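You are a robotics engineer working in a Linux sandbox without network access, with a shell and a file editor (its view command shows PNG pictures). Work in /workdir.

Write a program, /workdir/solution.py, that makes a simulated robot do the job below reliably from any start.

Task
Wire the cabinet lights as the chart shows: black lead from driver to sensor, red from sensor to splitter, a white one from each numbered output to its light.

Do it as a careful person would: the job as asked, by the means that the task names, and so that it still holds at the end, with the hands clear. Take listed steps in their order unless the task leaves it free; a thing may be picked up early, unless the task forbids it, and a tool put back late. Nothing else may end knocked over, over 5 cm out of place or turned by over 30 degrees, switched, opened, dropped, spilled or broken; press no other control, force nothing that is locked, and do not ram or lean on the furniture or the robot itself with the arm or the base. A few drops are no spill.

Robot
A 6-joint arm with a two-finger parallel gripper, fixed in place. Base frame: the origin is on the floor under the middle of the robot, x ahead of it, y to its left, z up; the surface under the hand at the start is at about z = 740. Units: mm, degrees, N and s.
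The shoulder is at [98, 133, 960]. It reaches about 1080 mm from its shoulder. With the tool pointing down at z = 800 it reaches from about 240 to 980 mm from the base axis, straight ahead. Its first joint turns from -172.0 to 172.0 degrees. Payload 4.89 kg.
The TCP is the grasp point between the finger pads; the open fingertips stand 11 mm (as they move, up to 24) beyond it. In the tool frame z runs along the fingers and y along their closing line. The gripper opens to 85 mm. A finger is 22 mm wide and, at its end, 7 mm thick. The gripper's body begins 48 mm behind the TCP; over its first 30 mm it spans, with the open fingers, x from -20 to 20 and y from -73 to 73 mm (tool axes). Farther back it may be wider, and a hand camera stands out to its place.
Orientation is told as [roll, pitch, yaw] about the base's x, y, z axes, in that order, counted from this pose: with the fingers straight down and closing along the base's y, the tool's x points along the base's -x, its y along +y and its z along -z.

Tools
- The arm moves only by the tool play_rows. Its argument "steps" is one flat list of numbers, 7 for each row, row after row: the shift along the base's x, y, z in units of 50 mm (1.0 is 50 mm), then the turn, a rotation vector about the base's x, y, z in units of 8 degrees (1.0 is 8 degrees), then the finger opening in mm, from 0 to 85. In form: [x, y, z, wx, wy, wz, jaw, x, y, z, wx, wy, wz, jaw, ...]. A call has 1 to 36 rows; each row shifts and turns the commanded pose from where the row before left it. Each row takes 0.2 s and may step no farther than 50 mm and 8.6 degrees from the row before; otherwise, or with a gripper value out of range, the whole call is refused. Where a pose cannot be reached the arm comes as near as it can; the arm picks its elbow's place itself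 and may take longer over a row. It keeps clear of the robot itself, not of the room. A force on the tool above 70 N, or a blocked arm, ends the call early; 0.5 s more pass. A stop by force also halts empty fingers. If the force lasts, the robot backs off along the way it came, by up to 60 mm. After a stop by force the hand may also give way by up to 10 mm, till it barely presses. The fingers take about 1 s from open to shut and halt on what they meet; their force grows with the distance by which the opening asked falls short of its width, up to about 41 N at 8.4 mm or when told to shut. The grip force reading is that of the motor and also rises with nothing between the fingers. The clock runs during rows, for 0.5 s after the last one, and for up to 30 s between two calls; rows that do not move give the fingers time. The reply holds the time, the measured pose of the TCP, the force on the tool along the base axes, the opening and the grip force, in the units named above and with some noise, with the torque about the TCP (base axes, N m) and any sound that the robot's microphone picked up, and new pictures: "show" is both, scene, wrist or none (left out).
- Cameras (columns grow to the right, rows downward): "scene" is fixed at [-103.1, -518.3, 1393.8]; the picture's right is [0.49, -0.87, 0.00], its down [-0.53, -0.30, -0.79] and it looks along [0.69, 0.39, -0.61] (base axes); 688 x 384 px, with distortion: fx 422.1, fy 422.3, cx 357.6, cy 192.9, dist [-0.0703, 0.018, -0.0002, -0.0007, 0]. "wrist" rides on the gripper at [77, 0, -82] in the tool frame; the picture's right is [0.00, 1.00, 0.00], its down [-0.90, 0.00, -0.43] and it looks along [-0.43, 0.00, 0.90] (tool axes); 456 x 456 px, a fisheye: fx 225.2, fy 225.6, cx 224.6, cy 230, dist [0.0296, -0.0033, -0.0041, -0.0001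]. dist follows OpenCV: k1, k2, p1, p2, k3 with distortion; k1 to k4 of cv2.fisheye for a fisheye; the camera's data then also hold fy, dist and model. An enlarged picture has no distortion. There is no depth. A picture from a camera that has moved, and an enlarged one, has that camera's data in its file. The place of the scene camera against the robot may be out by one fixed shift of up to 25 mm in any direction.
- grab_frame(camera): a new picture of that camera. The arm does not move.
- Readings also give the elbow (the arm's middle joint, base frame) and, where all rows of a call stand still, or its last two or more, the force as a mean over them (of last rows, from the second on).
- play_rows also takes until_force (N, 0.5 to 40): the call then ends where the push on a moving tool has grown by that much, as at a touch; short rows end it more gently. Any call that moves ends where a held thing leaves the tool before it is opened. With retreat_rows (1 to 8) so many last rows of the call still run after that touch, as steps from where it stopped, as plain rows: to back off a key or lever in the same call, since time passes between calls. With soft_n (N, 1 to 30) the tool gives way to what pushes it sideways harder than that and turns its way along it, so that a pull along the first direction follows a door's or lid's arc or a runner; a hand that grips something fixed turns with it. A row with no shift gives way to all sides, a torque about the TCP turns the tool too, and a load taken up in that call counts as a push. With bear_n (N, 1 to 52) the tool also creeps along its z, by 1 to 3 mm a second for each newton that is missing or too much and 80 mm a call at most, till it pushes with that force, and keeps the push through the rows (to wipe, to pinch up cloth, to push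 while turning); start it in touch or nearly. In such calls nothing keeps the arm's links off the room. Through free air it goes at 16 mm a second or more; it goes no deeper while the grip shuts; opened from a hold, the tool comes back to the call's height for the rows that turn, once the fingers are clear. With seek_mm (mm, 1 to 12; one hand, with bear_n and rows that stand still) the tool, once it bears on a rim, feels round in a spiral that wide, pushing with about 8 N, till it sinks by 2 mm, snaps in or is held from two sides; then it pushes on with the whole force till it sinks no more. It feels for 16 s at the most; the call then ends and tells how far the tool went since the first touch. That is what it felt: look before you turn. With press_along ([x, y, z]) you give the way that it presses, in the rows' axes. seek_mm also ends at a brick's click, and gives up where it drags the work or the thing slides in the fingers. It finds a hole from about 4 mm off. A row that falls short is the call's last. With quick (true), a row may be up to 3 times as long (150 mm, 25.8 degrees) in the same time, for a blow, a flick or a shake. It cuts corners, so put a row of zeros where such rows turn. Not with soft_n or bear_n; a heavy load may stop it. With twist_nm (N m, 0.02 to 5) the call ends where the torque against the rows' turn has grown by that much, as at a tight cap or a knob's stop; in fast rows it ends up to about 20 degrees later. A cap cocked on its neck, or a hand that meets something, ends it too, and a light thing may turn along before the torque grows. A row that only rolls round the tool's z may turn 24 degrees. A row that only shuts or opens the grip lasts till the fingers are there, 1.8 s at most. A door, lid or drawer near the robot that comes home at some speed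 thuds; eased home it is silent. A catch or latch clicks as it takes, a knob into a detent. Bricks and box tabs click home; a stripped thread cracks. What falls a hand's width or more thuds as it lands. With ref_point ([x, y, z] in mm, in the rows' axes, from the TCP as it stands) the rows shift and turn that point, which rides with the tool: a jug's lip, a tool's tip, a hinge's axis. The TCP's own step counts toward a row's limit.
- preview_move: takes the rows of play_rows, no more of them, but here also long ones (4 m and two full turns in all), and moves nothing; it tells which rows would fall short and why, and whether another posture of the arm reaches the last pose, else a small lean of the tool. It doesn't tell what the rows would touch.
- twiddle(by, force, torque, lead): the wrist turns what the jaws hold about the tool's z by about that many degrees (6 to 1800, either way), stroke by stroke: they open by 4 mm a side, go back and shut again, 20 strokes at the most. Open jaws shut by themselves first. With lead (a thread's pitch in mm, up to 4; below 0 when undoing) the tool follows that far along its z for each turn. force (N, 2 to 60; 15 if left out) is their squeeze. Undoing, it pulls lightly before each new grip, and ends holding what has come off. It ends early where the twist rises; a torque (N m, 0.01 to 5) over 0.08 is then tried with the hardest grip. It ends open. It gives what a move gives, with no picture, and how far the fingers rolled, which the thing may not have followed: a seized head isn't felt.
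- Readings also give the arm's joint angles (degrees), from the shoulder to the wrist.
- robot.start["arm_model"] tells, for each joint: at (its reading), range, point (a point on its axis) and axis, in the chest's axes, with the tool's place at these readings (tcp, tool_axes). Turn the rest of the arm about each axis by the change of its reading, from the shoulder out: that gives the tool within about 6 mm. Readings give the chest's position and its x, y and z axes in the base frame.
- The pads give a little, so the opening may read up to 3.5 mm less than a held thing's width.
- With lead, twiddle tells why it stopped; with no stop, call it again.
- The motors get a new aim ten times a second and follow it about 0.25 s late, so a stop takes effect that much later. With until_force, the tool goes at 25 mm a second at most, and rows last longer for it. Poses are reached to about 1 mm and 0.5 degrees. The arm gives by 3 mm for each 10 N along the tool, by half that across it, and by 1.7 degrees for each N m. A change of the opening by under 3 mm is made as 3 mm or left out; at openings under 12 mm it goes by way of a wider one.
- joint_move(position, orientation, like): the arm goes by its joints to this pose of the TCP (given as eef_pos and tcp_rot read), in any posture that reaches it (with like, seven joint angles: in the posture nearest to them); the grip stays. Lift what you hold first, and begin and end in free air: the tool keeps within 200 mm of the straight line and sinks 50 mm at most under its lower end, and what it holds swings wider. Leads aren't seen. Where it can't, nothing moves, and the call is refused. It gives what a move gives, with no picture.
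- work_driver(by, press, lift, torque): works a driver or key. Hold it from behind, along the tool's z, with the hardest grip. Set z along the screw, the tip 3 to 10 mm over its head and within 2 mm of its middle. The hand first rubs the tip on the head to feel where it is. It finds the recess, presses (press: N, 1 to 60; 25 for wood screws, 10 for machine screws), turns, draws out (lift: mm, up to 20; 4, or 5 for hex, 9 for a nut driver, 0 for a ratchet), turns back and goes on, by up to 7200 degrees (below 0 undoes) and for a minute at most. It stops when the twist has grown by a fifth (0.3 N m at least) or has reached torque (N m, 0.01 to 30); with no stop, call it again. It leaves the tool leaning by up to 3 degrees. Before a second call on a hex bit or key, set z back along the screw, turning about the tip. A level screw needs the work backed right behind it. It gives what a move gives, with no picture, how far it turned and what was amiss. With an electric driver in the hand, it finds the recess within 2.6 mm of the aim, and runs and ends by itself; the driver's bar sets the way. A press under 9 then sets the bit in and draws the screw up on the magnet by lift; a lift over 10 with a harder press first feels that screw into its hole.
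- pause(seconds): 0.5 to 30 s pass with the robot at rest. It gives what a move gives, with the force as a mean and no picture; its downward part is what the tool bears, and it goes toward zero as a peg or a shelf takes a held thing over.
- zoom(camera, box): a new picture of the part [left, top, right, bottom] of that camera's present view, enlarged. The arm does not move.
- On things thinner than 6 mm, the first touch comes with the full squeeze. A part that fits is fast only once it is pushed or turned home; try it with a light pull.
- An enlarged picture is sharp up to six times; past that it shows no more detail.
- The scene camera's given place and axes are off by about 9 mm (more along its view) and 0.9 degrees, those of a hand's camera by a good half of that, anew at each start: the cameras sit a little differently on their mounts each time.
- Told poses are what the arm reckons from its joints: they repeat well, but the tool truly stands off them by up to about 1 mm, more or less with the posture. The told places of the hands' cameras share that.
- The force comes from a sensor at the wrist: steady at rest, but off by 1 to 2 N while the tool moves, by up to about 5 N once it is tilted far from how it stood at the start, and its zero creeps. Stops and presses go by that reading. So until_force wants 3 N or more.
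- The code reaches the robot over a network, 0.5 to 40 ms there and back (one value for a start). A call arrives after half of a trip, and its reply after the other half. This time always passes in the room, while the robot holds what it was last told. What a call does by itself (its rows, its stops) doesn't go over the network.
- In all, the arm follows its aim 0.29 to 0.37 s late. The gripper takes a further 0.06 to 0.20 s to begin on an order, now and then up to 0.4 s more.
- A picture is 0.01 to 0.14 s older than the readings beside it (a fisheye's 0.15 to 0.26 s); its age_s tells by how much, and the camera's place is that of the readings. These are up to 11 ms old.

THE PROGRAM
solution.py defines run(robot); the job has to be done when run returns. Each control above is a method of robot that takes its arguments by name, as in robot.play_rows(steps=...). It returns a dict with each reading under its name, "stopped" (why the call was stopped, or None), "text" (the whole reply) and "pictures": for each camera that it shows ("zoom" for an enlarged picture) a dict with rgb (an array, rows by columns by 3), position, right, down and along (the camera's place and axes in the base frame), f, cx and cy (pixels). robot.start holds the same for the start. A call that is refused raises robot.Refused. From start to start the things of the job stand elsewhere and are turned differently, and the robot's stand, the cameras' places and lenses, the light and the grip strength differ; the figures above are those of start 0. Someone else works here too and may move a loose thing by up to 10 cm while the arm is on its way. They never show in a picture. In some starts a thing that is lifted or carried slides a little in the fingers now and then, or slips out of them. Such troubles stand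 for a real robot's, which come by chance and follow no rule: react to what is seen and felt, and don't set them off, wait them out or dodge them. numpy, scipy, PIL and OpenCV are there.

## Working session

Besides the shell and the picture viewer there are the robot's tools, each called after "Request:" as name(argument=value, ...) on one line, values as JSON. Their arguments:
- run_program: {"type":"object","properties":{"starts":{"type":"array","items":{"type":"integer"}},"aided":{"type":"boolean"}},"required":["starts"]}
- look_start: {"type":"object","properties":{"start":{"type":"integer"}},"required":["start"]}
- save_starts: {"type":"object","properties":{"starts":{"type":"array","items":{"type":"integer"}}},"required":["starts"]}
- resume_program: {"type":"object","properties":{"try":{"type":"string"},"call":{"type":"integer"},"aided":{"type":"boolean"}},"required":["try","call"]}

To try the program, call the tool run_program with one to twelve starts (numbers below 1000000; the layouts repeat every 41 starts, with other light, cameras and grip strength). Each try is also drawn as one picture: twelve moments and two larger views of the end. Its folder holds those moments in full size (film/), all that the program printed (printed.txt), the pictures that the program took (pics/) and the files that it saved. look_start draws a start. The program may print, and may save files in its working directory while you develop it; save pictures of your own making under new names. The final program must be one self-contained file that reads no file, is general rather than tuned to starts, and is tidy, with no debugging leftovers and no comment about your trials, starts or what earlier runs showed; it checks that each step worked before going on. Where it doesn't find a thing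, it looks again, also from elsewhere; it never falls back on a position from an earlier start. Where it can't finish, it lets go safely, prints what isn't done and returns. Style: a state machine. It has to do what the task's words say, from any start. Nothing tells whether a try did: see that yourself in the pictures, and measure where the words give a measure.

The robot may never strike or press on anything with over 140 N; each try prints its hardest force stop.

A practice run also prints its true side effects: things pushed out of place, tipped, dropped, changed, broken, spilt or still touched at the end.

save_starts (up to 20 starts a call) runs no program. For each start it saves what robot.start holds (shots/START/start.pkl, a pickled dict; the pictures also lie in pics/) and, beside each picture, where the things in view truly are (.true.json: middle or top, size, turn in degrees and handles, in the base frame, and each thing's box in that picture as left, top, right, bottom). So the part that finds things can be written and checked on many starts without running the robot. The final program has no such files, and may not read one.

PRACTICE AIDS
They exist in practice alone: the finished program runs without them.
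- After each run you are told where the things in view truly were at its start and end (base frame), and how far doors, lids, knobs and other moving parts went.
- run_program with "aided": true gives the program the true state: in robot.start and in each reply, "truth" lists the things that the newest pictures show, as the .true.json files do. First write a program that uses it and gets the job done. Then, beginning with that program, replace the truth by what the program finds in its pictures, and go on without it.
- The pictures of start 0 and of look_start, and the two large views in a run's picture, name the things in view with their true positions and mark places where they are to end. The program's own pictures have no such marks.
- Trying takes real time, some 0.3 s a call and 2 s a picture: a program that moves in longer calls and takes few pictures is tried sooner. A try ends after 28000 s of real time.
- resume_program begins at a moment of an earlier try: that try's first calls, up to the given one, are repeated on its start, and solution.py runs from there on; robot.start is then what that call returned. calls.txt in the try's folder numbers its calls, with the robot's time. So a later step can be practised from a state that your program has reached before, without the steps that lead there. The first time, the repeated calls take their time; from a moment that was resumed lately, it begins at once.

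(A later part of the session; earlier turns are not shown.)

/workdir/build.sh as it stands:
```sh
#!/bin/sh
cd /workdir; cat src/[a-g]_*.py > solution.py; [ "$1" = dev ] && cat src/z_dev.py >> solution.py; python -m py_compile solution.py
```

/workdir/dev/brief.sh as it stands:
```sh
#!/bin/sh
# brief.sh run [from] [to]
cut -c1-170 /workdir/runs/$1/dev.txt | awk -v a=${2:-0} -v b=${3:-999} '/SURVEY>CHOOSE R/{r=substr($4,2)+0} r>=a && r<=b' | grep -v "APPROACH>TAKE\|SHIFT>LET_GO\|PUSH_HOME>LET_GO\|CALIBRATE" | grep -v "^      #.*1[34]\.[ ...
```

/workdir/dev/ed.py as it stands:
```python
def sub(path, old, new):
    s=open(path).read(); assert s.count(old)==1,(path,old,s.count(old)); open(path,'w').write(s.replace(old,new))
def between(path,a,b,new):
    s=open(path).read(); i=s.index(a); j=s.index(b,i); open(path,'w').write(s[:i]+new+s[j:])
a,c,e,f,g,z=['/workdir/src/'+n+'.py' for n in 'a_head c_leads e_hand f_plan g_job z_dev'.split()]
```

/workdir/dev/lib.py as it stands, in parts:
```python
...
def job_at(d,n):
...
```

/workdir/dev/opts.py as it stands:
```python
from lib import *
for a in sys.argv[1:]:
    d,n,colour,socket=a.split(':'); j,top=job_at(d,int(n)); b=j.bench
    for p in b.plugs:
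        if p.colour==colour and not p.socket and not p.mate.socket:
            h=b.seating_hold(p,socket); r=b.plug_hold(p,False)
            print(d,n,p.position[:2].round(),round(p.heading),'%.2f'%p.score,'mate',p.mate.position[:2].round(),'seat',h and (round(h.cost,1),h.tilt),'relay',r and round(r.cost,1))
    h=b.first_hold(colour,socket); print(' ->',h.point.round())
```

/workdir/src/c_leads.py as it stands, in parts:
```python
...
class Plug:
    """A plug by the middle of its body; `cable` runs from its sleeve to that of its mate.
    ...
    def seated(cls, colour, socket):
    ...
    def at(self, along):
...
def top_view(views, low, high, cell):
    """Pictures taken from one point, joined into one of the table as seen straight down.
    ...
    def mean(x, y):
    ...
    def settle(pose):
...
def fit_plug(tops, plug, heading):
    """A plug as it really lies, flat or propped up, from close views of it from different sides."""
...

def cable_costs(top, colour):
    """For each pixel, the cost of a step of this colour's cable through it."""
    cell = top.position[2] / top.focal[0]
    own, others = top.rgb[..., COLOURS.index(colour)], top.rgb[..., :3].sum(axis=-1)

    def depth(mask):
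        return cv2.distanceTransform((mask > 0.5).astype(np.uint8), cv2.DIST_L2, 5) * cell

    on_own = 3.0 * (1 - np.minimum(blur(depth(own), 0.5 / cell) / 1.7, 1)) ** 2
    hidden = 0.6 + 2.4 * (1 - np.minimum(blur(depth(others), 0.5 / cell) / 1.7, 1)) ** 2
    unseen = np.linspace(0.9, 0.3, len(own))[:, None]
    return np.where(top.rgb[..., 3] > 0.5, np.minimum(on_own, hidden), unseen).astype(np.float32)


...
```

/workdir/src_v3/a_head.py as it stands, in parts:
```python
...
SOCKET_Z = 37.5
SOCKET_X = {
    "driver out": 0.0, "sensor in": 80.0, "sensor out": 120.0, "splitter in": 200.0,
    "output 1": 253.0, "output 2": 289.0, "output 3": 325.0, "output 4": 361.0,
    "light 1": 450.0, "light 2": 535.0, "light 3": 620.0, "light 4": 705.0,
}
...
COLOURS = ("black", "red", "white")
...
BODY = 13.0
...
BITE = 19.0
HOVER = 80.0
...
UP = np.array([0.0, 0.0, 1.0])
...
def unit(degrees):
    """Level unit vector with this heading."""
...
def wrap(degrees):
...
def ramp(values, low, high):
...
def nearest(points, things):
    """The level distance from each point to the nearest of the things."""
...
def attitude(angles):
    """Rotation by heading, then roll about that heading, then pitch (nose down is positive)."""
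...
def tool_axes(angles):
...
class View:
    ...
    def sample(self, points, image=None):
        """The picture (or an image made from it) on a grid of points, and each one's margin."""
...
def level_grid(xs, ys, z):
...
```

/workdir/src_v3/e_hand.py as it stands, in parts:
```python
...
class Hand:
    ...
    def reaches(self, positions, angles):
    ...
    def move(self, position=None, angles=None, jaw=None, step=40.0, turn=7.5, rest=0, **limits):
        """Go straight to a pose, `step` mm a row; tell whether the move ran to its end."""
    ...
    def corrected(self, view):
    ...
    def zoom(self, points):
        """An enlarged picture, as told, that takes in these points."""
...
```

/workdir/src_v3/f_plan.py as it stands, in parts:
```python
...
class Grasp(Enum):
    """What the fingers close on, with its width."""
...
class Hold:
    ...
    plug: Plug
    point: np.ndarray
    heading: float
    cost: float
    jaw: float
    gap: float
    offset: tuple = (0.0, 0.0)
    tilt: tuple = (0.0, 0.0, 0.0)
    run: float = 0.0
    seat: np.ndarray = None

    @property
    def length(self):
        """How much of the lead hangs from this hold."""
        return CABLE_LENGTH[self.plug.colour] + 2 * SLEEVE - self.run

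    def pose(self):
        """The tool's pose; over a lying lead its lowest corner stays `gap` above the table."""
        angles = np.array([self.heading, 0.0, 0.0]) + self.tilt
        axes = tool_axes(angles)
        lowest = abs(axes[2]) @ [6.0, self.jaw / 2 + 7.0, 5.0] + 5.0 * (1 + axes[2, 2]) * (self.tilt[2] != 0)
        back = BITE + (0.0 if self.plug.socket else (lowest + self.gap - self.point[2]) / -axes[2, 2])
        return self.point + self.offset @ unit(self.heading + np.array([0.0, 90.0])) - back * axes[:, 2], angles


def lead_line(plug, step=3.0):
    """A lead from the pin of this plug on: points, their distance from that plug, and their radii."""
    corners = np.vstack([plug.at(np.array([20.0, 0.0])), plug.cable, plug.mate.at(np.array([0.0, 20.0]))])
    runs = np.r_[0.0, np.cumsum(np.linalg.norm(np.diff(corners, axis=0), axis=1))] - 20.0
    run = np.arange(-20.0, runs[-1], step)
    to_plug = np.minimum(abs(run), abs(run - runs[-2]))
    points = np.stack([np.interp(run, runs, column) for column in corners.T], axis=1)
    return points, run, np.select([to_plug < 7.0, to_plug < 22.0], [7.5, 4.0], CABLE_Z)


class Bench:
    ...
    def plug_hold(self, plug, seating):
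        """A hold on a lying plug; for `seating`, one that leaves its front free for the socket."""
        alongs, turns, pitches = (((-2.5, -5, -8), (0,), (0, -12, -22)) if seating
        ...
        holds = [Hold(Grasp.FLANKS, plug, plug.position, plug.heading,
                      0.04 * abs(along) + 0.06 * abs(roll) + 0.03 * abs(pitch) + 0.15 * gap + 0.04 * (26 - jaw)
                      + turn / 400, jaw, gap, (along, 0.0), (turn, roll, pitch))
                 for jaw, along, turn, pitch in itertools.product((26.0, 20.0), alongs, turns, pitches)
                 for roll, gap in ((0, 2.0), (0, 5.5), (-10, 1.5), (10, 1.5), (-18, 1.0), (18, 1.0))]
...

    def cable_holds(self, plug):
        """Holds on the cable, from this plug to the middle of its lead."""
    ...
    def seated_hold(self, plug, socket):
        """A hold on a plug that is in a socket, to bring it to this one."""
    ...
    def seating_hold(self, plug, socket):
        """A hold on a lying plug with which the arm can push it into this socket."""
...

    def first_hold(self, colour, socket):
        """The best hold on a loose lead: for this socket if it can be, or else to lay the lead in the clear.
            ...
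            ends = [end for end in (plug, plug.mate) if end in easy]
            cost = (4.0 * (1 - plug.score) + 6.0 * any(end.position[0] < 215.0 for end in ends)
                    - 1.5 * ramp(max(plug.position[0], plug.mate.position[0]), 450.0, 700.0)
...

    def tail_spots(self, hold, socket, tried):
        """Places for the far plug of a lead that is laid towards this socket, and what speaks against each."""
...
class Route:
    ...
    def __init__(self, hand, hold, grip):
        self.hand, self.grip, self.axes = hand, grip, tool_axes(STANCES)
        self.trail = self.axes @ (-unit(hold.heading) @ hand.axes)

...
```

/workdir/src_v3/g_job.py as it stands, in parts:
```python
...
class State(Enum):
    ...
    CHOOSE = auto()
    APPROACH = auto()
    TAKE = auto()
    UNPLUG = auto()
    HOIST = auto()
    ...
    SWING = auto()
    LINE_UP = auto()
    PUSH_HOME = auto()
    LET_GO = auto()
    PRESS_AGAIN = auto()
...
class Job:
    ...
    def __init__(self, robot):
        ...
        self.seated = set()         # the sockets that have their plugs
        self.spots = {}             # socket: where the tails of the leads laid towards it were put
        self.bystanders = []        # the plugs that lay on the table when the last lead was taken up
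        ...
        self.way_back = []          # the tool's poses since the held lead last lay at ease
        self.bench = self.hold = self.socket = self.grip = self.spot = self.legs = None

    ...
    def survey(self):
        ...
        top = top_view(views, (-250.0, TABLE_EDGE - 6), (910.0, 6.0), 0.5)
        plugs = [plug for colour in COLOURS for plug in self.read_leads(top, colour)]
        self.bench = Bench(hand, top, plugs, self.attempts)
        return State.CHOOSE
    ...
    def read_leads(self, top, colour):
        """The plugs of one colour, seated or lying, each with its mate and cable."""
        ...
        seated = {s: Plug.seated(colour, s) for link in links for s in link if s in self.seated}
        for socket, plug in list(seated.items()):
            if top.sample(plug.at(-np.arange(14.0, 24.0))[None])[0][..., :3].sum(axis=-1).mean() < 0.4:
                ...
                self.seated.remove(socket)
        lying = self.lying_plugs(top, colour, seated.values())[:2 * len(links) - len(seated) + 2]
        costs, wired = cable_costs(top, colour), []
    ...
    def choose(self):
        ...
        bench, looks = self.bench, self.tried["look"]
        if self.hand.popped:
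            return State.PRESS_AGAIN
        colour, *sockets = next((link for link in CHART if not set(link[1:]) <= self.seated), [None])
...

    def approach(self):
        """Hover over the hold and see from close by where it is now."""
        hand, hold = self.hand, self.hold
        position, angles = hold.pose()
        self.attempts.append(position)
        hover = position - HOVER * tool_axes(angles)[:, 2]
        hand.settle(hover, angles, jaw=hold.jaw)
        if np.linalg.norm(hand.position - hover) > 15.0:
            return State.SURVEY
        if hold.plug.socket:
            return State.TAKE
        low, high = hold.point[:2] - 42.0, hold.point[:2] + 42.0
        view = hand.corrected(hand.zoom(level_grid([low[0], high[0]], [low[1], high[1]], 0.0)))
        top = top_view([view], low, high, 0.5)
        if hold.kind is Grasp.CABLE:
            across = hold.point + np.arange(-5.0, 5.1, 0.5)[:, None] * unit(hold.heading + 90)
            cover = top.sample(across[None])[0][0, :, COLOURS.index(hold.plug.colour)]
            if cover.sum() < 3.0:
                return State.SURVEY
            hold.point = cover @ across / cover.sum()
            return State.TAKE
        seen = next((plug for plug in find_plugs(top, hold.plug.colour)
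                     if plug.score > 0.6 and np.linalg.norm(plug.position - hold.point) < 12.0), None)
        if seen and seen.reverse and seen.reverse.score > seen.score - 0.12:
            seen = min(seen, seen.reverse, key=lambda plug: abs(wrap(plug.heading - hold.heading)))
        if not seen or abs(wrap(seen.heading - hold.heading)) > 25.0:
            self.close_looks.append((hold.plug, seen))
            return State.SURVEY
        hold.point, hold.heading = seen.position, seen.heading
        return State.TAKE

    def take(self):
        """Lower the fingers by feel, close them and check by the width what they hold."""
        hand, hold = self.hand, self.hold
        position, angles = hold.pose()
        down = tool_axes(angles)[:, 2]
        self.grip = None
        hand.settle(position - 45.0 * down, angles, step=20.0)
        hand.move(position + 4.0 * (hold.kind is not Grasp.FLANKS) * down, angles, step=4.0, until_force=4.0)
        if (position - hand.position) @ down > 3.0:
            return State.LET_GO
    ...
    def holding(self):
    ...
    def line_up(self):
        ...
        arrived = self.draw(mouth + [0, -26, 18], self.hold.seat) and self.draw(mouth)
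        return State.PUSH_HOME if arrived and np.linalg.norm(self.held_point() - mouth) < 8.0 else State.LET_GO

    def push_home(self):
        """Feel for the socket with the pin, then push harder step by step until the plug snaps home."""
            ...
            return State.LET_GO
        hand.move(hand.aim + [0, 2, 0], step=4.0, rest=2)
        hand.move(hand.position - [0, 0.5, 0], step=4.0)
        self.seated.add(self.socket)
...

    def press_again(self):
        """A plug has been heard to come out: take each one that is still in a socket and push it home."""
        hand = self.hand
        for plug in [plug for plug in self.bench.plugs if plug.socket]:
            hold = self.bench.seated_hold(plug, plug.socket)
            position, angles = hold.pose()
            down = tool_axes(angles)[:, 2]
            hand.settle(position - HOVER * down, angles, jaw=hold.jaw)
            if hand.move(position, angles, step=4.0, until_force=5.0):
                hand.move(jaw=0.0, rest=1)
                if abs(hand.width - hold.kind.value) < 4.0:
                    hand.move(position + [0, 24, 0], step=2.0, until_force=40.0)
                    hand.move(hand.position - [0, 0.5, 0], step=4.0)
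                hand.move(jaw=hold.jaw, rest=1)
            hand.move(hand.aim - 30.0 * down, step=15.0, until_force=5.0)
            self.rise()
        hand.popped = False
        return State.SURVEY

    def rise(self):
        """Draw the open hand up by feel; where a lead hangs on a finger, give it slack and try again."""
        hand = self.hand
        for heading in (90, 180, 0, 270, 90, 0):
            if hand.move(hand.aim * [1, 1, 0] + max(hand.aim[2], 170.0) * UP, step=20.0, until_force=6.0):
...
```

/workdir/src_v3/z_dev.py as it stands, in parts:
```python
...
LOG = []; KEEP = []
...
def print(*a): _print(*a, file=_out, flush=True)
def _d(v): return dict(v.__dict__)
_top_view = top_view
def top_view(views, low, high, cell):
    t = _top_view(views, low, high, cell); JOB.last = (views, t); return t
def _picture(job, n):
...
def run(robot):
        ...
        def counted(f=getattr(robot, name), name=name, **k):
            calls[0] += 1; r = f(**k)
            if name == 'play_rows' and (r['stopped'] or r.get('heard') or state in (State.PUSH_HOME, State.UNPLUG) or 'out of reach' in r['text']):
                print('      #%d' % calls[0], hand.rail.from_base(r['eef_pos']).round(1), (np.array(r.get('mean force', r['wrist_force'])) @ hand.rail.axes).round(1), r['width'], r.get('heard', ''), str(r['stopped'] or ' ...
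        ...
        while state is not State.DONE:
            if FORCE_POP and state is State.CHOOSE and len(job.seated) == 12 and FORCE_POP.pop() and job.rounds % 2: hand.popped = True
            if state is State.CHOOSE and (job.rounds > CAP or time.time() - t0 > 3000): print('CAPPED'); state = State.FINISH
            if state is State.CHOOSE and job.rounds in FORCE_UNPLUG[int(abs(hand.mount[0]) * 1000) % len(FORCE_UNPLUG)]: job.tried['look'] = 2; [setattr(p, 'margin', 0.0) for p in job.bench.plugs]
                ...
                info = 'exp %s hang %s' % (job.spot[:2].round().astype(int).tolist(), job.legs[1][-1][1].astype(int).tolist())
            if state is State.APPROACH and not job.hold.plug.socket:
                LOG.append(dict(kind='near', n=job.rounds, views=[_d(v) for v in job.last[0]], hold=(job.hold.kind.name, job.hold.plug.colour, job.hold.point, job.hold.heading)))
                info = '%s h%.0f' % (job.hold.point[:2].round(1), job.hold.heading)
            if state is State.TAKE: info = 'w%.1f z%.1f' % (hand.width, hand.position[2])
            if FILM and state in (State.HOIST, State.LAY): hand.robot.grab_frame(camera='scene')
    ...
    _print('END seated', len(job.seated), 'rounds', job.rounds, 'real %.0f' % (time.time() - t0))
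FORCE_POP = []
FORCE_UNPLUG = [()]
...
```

View /workdir/dev/v.png

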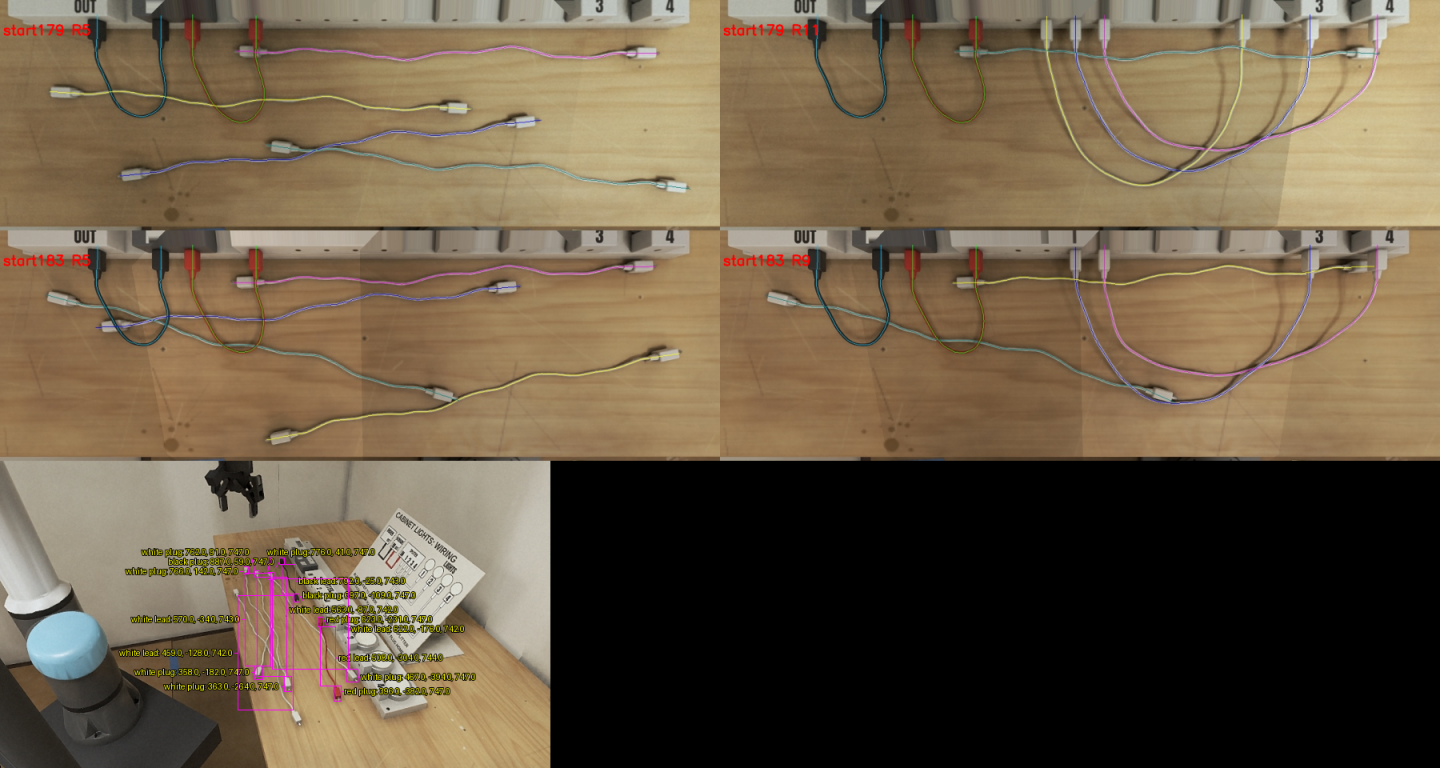

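```bash
cd /workdir; python - <<'E'
exec(open('dev/ed.py').read())
# ---- holds
sub(f,'''    run: float = 0.0
    seat: np.ndarray = None

''','''    run: float = 0.0
    slope: float = 0.0
    seat: np.ndarray = None

    @property
    def lie(self):
        """The axes of the held part as it lies."""
        return attitude([self.heading, 0.0, self.slope])

''')
between(f,'''        angles = np.array([self.heading, 0.0, 0.0]) + self.tilt
''','''

def lead_line''','''        angles = Rotation.from_matrix(self.lie @ attitude(self.tilt)).as_euler("ZXY", degrees=True)
        axes, point = tool_axes(angles), self.point + self.lie[:, :2] @ self.offset
        lowest = abs(axes[2]) @ [6.0, self.jaw / 2 + 7.0, 5.0] + 5.0 * (1 - np.cos(np.radians(angles[2])))
        back = BITE + (0.0 if self.plug.socket else max(lowest + self.gap - point[2], 0.0) / -axes[2, 2])
        return point - back * axes[:, 2], angles
''')
sub(f,'''                      0.04 * abs(along) + 0.06 * abs(roll) + 0.03 * abs(pitch) + 0.15 * gap + 0.04 * (26 - jaw)
                      + turn / 400, jaw, gap, (along, 0.0), (turn, roll, pitch))
''','''                      0.04 * abs(along) + 0.06 * abs(roll) + 0.03 * abs(pitch + (-plug.slope if turn else plug.slope))
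                      + 0.15 * gap + 0.04 * (26 - jaw) + turn / 400,
                      jaw, gap, (along, 0.0), (turn, roll, pitch), slope=plug.slope)
''')
sub(f,"self.trail = self.axes @ (-unit(hold.heading) @ hand.axes)","self.trail = self.axes @ (-hold.lie[:, 0] @ hand.axes)")
between(f,'''    def first_hold(''','''    def tail_spots''','''    def free_run(self, hold):
        """How much of a loose lead lies between this hold and the nearest loop that crosses it."""
        points, runs, _ = self.lines[hold.plug]
        return abs(runs[nearest(points, self.loops) < 4.0] - hold.run).min(initial=999.0)

    def first_hold(self, colour, socket):
        """The best hold on a loose lead: for this socket if it can be, or else to lay the lead in the clear.

        A lead can wait if it is easy to take, the more so if the white loops will leave that plug free;
        they fill the table from the right.
        """
        loose = [plug for plug in self.plugs if plug.colour == colour and not plug.socket and not plug.mate.socket]
        seating = {plug: self.seating_hold(plug, socket) for plug in loose}
        easy = [plug for plug, hold in seating.items() if hold and hold.cost < 3.0 and self.free_run(hold) > 40.0]
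        options = []
        for plug in loose:
            ends = [end for end in (plug, plug.mate) if end in easy]
            cost = (4.0 * (1 - plug.score) + 6.0 * bool(ends) + 6.0 * any(end.position[0] < 215.0 for end in ends)
                    - 1.5 * ramp(max(plug.position[0], plug.mate.position[0]), 450.0, 700.0))
            holds = [seating[plug]]
            if not ends:
                holds += [self.plug_hold(plug, seating=False)] + ([] if easy else self.cable_holds(plug))
            options += [(cost + hold.cost + 2.5 * (hold.seat is None)
                         + np.interp(self.free_run(hold), [25.0, 50.0, 200.0], [6.0, 1.5, 0.0]), hold)
                        for hold in holds if hold]
        return min(options, key=lambda option: option[0], default=(0.0, None))[1]

''')
# ---- states
sub(g,"    APPROACH = auto()\n","    APPROACH = auto()\n    INSPECT = auto()\n")
sub(g,"    LINE_UP = auto()\n","    LINE_UP = auto()\n    PROBE = auto()\n")
sub(g,'''        self.spots = {}  ''','''        self.doubtful = set()       # those of them whose plugs may have come out
        self.spots = {}  ''')
sub(g,"self.bench = self.hold = self.socket = self.grip = self.spot = self.legs = None","self.bench = self.hold = self.socket = self.side_view = self.grip = self.spot = self.legs = self.idle = None")
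sub(g,'''        plugs = [plug for colour in COLOURS for plug in self.read_leads(top, colour)]
''','''        self.doubtful = {socket for socket in self.seated if hand.popped or looks_empty(top, socket)}
        plugs = [plug for colour in COLOURS for plug in self.read_leads(top, colour)]
''')
between(g,'''        for socket, plug in list(seated.items()):''','''        lying = self.lying_plugs''','')
sub(c,'''def cable_costs(top, colour):''','''def looks_empty(top, socket):
    """Whether the place in front of this socket is in sight and shows no plug."""
    pixels = top.sample(Plug.seated("", socket).at(-np.arange(14.0, 24.0))[None])[0][0]
    return pixels[:, 3].min() > 0.5 and pixels[:, :3].sum(axis=1).mean() < 0.4


def cable_costs(top, colour):''')
sub(g,"        if self.hand.popped:\n            return State.PRESS_AGAIN","        if self.doubtful:\n            return State.PRESS_AGAIN")
between(g,'''    def approach(self):''','''    def take(self):''','''    def approach(self):
        """Hover over the hold; a lying plug is first looked at from one side."""
        hand, hold = self.hand, self.hold
        position, angles = hold.pose()
        self.attempts.append(position)
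        hover = position - HOVER * tool_axes(angles)[:, 2]
        if hold.kind is not Grasp.CABLE and not hold.plug.socket:
            sides = hover + 30.0 * UP + np.outer([-105.0, 105.0], unit(angles[0] + 90))
            side = min(sides, key=lambda side: (not hand.reaches(side, angles), abs(side[1] + 140.0)))
            hand.settle(side, angles, jaw=hold.jaw)
            self.side_view = self.close_view()
        hand.settle(hover, angles, jaw=hold.jaw)
        if np.linalg.norm(hand.position - hover) > 15.0:
            return State.SURVEY
        return State.TAKE if hold.plug.socket else State.INSPECT

    def close_view(self):
        low, high = self.hold.point[:2] - 48.0, self.hold.point[:2] + 48.0
        view = self.hand.zoom(level_grid([low[0], high[0]], [low[1], high[1]], 0.0))
        return top_view([self.hand.corrected(view)], low, high, 0.5)

    def inspect(self):
        """See from close by how the lead lies now, and fit the hold to it."""
        hold, plug, top = self.hold, self.hold.plug, self.close_view()
        if hold.kind is Grasp.CABLE:
            across = hold.point + np.arange(-5.0, 5.1, 0.5)[:, None] * unit(hold.heading + 90)
            cover = top.sample(across[None])[0][0, :, COLOURS.index(plug.colour)]
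            if cover.sum() < 3.0:
                return State.SURVEY
            hold.point = cover @ across / cover.sum()
            return State.TAKE
        seen, reverse = (fit_plug([self.side_view, top], plug, plug.heading + turn) for turn in (0, 180))
        seen = reverse if reverse.score > seen.score + 0.05 else seen
        if seen.score < 0.4 or abs(wrap(seen.heading - plug.heading)) > 60.0:
            self.close_looks.append((plug, seen if seen.score >= 0.4 else None))
            return State.SURVEY
        plug.position, plug.heading, plug.slope = seen.position, seen.heading, seen.slope
        refit = self.bench.plug_hold(plug, False) if hold.seat is None else self.bench.seating_hold(plug, self.socket)
        self.hold = refit or replace(hold, point=plug.position, heading=plug.heading, slope=plug.slope)
        return State.TAKE

''')
sub(g,'''        hand.settle(position - 45.0 * down, angles, step=20.0)
''','''        hand.move(position - HOVER * down, angles, jaw=hold.jaw)
        hand.settle(position - 45.0 * down, angles, step=20.0)
''')
sub(g,"return State.PUSH_HOME if arrived and","return State.PROBE if arrived and")
between(g,'''    def push_home(self):''','''        hand.move(hand.aim + [0, 2, 0], step=4.0, rest=2)
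''','''    def thrust(self):
        return (self.idle - self.hand.force)[1]

    def probe(self):
        """Feel for the socket with the pin, at several heights: the rail's face stops it dead, the socket yields."""
        hand = self.hand
        home = [SOCKET_X[self.socket], -BODY, SOCKET_Z] + tool_axes(hand.angles) @ self.grip
        down = tool_axes(hand.angles * [1, 1, 0])[:, 2]
        hand.settle()
        if not hand.settle(home + [0, -15, 0], step=8.0, until_force=8.0):
            return State.LET_GO
        self.idle, tries = hand.force, []
        for offset in (0.0, 4.0, -4.0, 8.0, -8.0):
            aim, touches = home + offset * down, []
            hand.move(aim + [0, -15, 0], step=8.0)
            for beyond in np.arange(-4.0, 12.0, 3.0):
                hand.move(aim + [0, beyond, 0], step=4.0, rest=2)
                if "snap" in hand.heard:
                    return State.PUSH_HOME
                if self.thrust() > 3.0:
                    touches.append((hand.position[1], self.thrust()))
                if self.thrust() > 19.0:
                    break
            advance, growth = np.subtract(touches[-1], touches[0]) if touches else (0.0, 0.0)
            if advance > 0.04 * growth > 0.0:
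                return State.PUSH_HOME
            tries.append((hand.position[1] - 0.1 * abs(offset), aim))
            hand.move(aim + [0, -15, 0], step=8.0)
        deepest = max(tries, key=lambda entry: entry[0])[1]
        hand.move(deepest + [0, -15, 0], step=8.0)
        hand.move(deepest + [0, -4, 0], step=4.0, rest=2)
        return State.PUSH_HOME

    def push_home(self):
        """Push harder step by step until the plug snaps home."""
        hand = self.hand
        for _ in range(9):
            if "snap" in hand.heard or self.thrust() > 50.0 or hand.reading["stopped"] or not self.holding():
                break
            hand.move(hand.aim + [0, 3, 0], step=4.0, rest=2)
        if "snap" not in hand.heard:
            hand.move(hand.position + [0, -60, 0], step=8.0)
            return State.LET_GO
''')
between(g,'''    def press_again(self):''','''    def rise(self):''','''    def press_again(self):
        """Feel for each plug that may have come out, and push it home if it is still there."""
        hand, lost = self.hand, set()
        for plug in [plug for plug in self.bench.plugs if plug.socket in self.doubtful]:
            hold = self.bench.seated_hold(plug, plug.socket)
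            position, angles = hold.pose()
            down = tool_axes(angles)[:, 2]
            hand.settle(position - HOVER * down, angles, jaw=hold.jaw)
            if hand.move(position, angles, step=4.0, until_force=5.0):
                hand.move(jaw=0.0, rest=1)
                if abs(hand.width - hold.kind.value) < 4.0:
                    hand.move(position + [0, 24, 0], step=2.0, until_force=40.0)
                    hand.move(hand.position - [0, 0.5, 0], step=4.0)
                else:
                    lost.add(plug.socket)
                hand.move(jaw=hold.jaw, rest=1)
            hand.move(hand.aim - 30.0 * down, step=15.0, until_force=5.0)
            self.rise()
        self.seated -= lost
        self.doubtful, hand.popped = set(), False
        return State.SURVEY if lost else State.CHOOSE

''')
# ---- dev hooks
sub(z,"state in (State.PUSH_HOME, State.UNPLUG)","state in (State.PROBE, State.PUSH_HOME, State.UNPLUG)")
sub(z,"    t = _top_view(views, low, high, cell); JOB.last = (views, t); return t","    t = _top_view(views, low, high, cell); JOB.before = getattr(JOB, 'last', None); JOB.last = (views, t); return t\n_fit_plug = fit_plug; FITS = []\ndef fit_plug(*a):\n    FITS.append(_fit_plug(*a)); return FITS[-1]")
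between(z,"            if state is State.APPROACH and not job.hold.plug.socket:","            if state is State.TAKE:","""            if state is State.APPROACH: planned = (job.hold.kind.name, job.hold.plug.colour, job.hold.point, job.hold.heading)
            if state is State.INSPECT and planned[0] != 'CABLE':
                LOG.append(dict(kind='near', n=job.rounds, views=[_d(v) for v in job.before[0] + job.last[0]], hold=planned))
                p, h = FITS[-2], job.hold; info = 'z%.1f h%.0f s%.0f %.2f/%.2f j%.0f g%.1f a%.0f %s' % (p.position[2], p.heading, p.slope, p.score, FITS[-1].score, h.jaw, h.gap, h.offset[0], h.tilt if any(h.tilt) else '')
            if state is State.PRESS_AGAIN: info = 'pressed'
""")
sub(z,"time.time() - t0 > 3000","time.time() - t0 > 4500")
sub(z,"FORCE_POP.pop() and job.rounds % 2: hand.popped = True","FORCE_POP.pop() and job.rounds % 2: job.doubtful = {'light 4', 'output 2'}")
sub(z,"FORCE_POP = []","FORCE_POP = [True]")
E
sed -i 's/APPROACH>TAKE\\|SHIFT>LET_GO/APPROACH>TAKE\\|APPROACH>INSPECT/' dev/brief.sh
./build.sh dev; python -c "import solution"; rm -f dev.txt; cd dev; python opts.py "025_start179:5:white:light 4" "025_start183:5:white:light 4" "025_start179:11:white:light 1" | grep -- "->"
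cat > order.py <<'E'
from lib import *
import os,re
for d in sorted(glob.glob('/workdir/runs/02[45]_*')):
    d=os.path.basename(d); txt=open('/workdir/runs/%s/dev.txt'%d).read()
    m=[b for b in txt.split('SURVEY>CHOOSE ')[1:] if 'APPROACH light 4' in b][0]; n=int(m.split()[0][1:])
    j,top=job_at(d,n); h=j.bench.first_hold('white','light 4'); old=re.search(r'APPROACH (light 4.*?\])',m)[1]
    o=np.array(old.split('[')[1][:-1].split(),float)
    if np.linalg.norm(o-h.point[:2])>5: print(d,n,old,'->',h.kind.name,h.point[:2].round(),round(h.cost,1),'relay' if h.seat is None else '',flush=True)
E
timeout 550 python order.py
```

```text
 -> [716. -35.   7.]
 -> [712. -12.   7.]
 -> [413. -40.   2.]
024_start172 8 light 4 | flanks w [ 174. -240.] -> FLANKS [490. -37.] 0.9 
025_start179 5 light 4 | flanks w [ 223. -163.] -> FLANKS [716. -35.] 2.2 relay
025_start183 5 light 4 | flanks w [ 223. -245.] -> ENDS [712. -12.] 2.7 relay
```

```bash
cd /workdir; python - <<'E'
exec(open('dev/ed.py').read())
sub(f,"cost = (4.0 * (1 - plug.score) + 6.0 * bool(ends) + 6.0 * any(","cost = (4.0 * (1 - plug.score) + 6.0 * any(")
sub(f,"options += [(cost + hold.cost + 2.5 * (hold.seat is None)\n","options += [(cost + hold.cost + 2.5 * (hold.seat is None) - 6.0 * (not ends and hold.cost < 3.5)\n")
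sub(f,'''        A lead can wait if it is easy to take, the more so if the white loops will leave that plug free;
        they fill the table from the right.
''','''        The white loops fill the table from the right: a lead with an easy plug on the left can wait,
        and one without any easy plug is moved while it still offers a fair hold.
''')
E
./build.sh dev; python -c "import solution"; rm -f dev.txt; cd dev; python opts.py "025_start179:5:white:light 4" "025_start183:5:white:light 4" | grep -- "->"
```

```text
 -> [716. -35.   7.]
 -> [712. -12.   7.]
```

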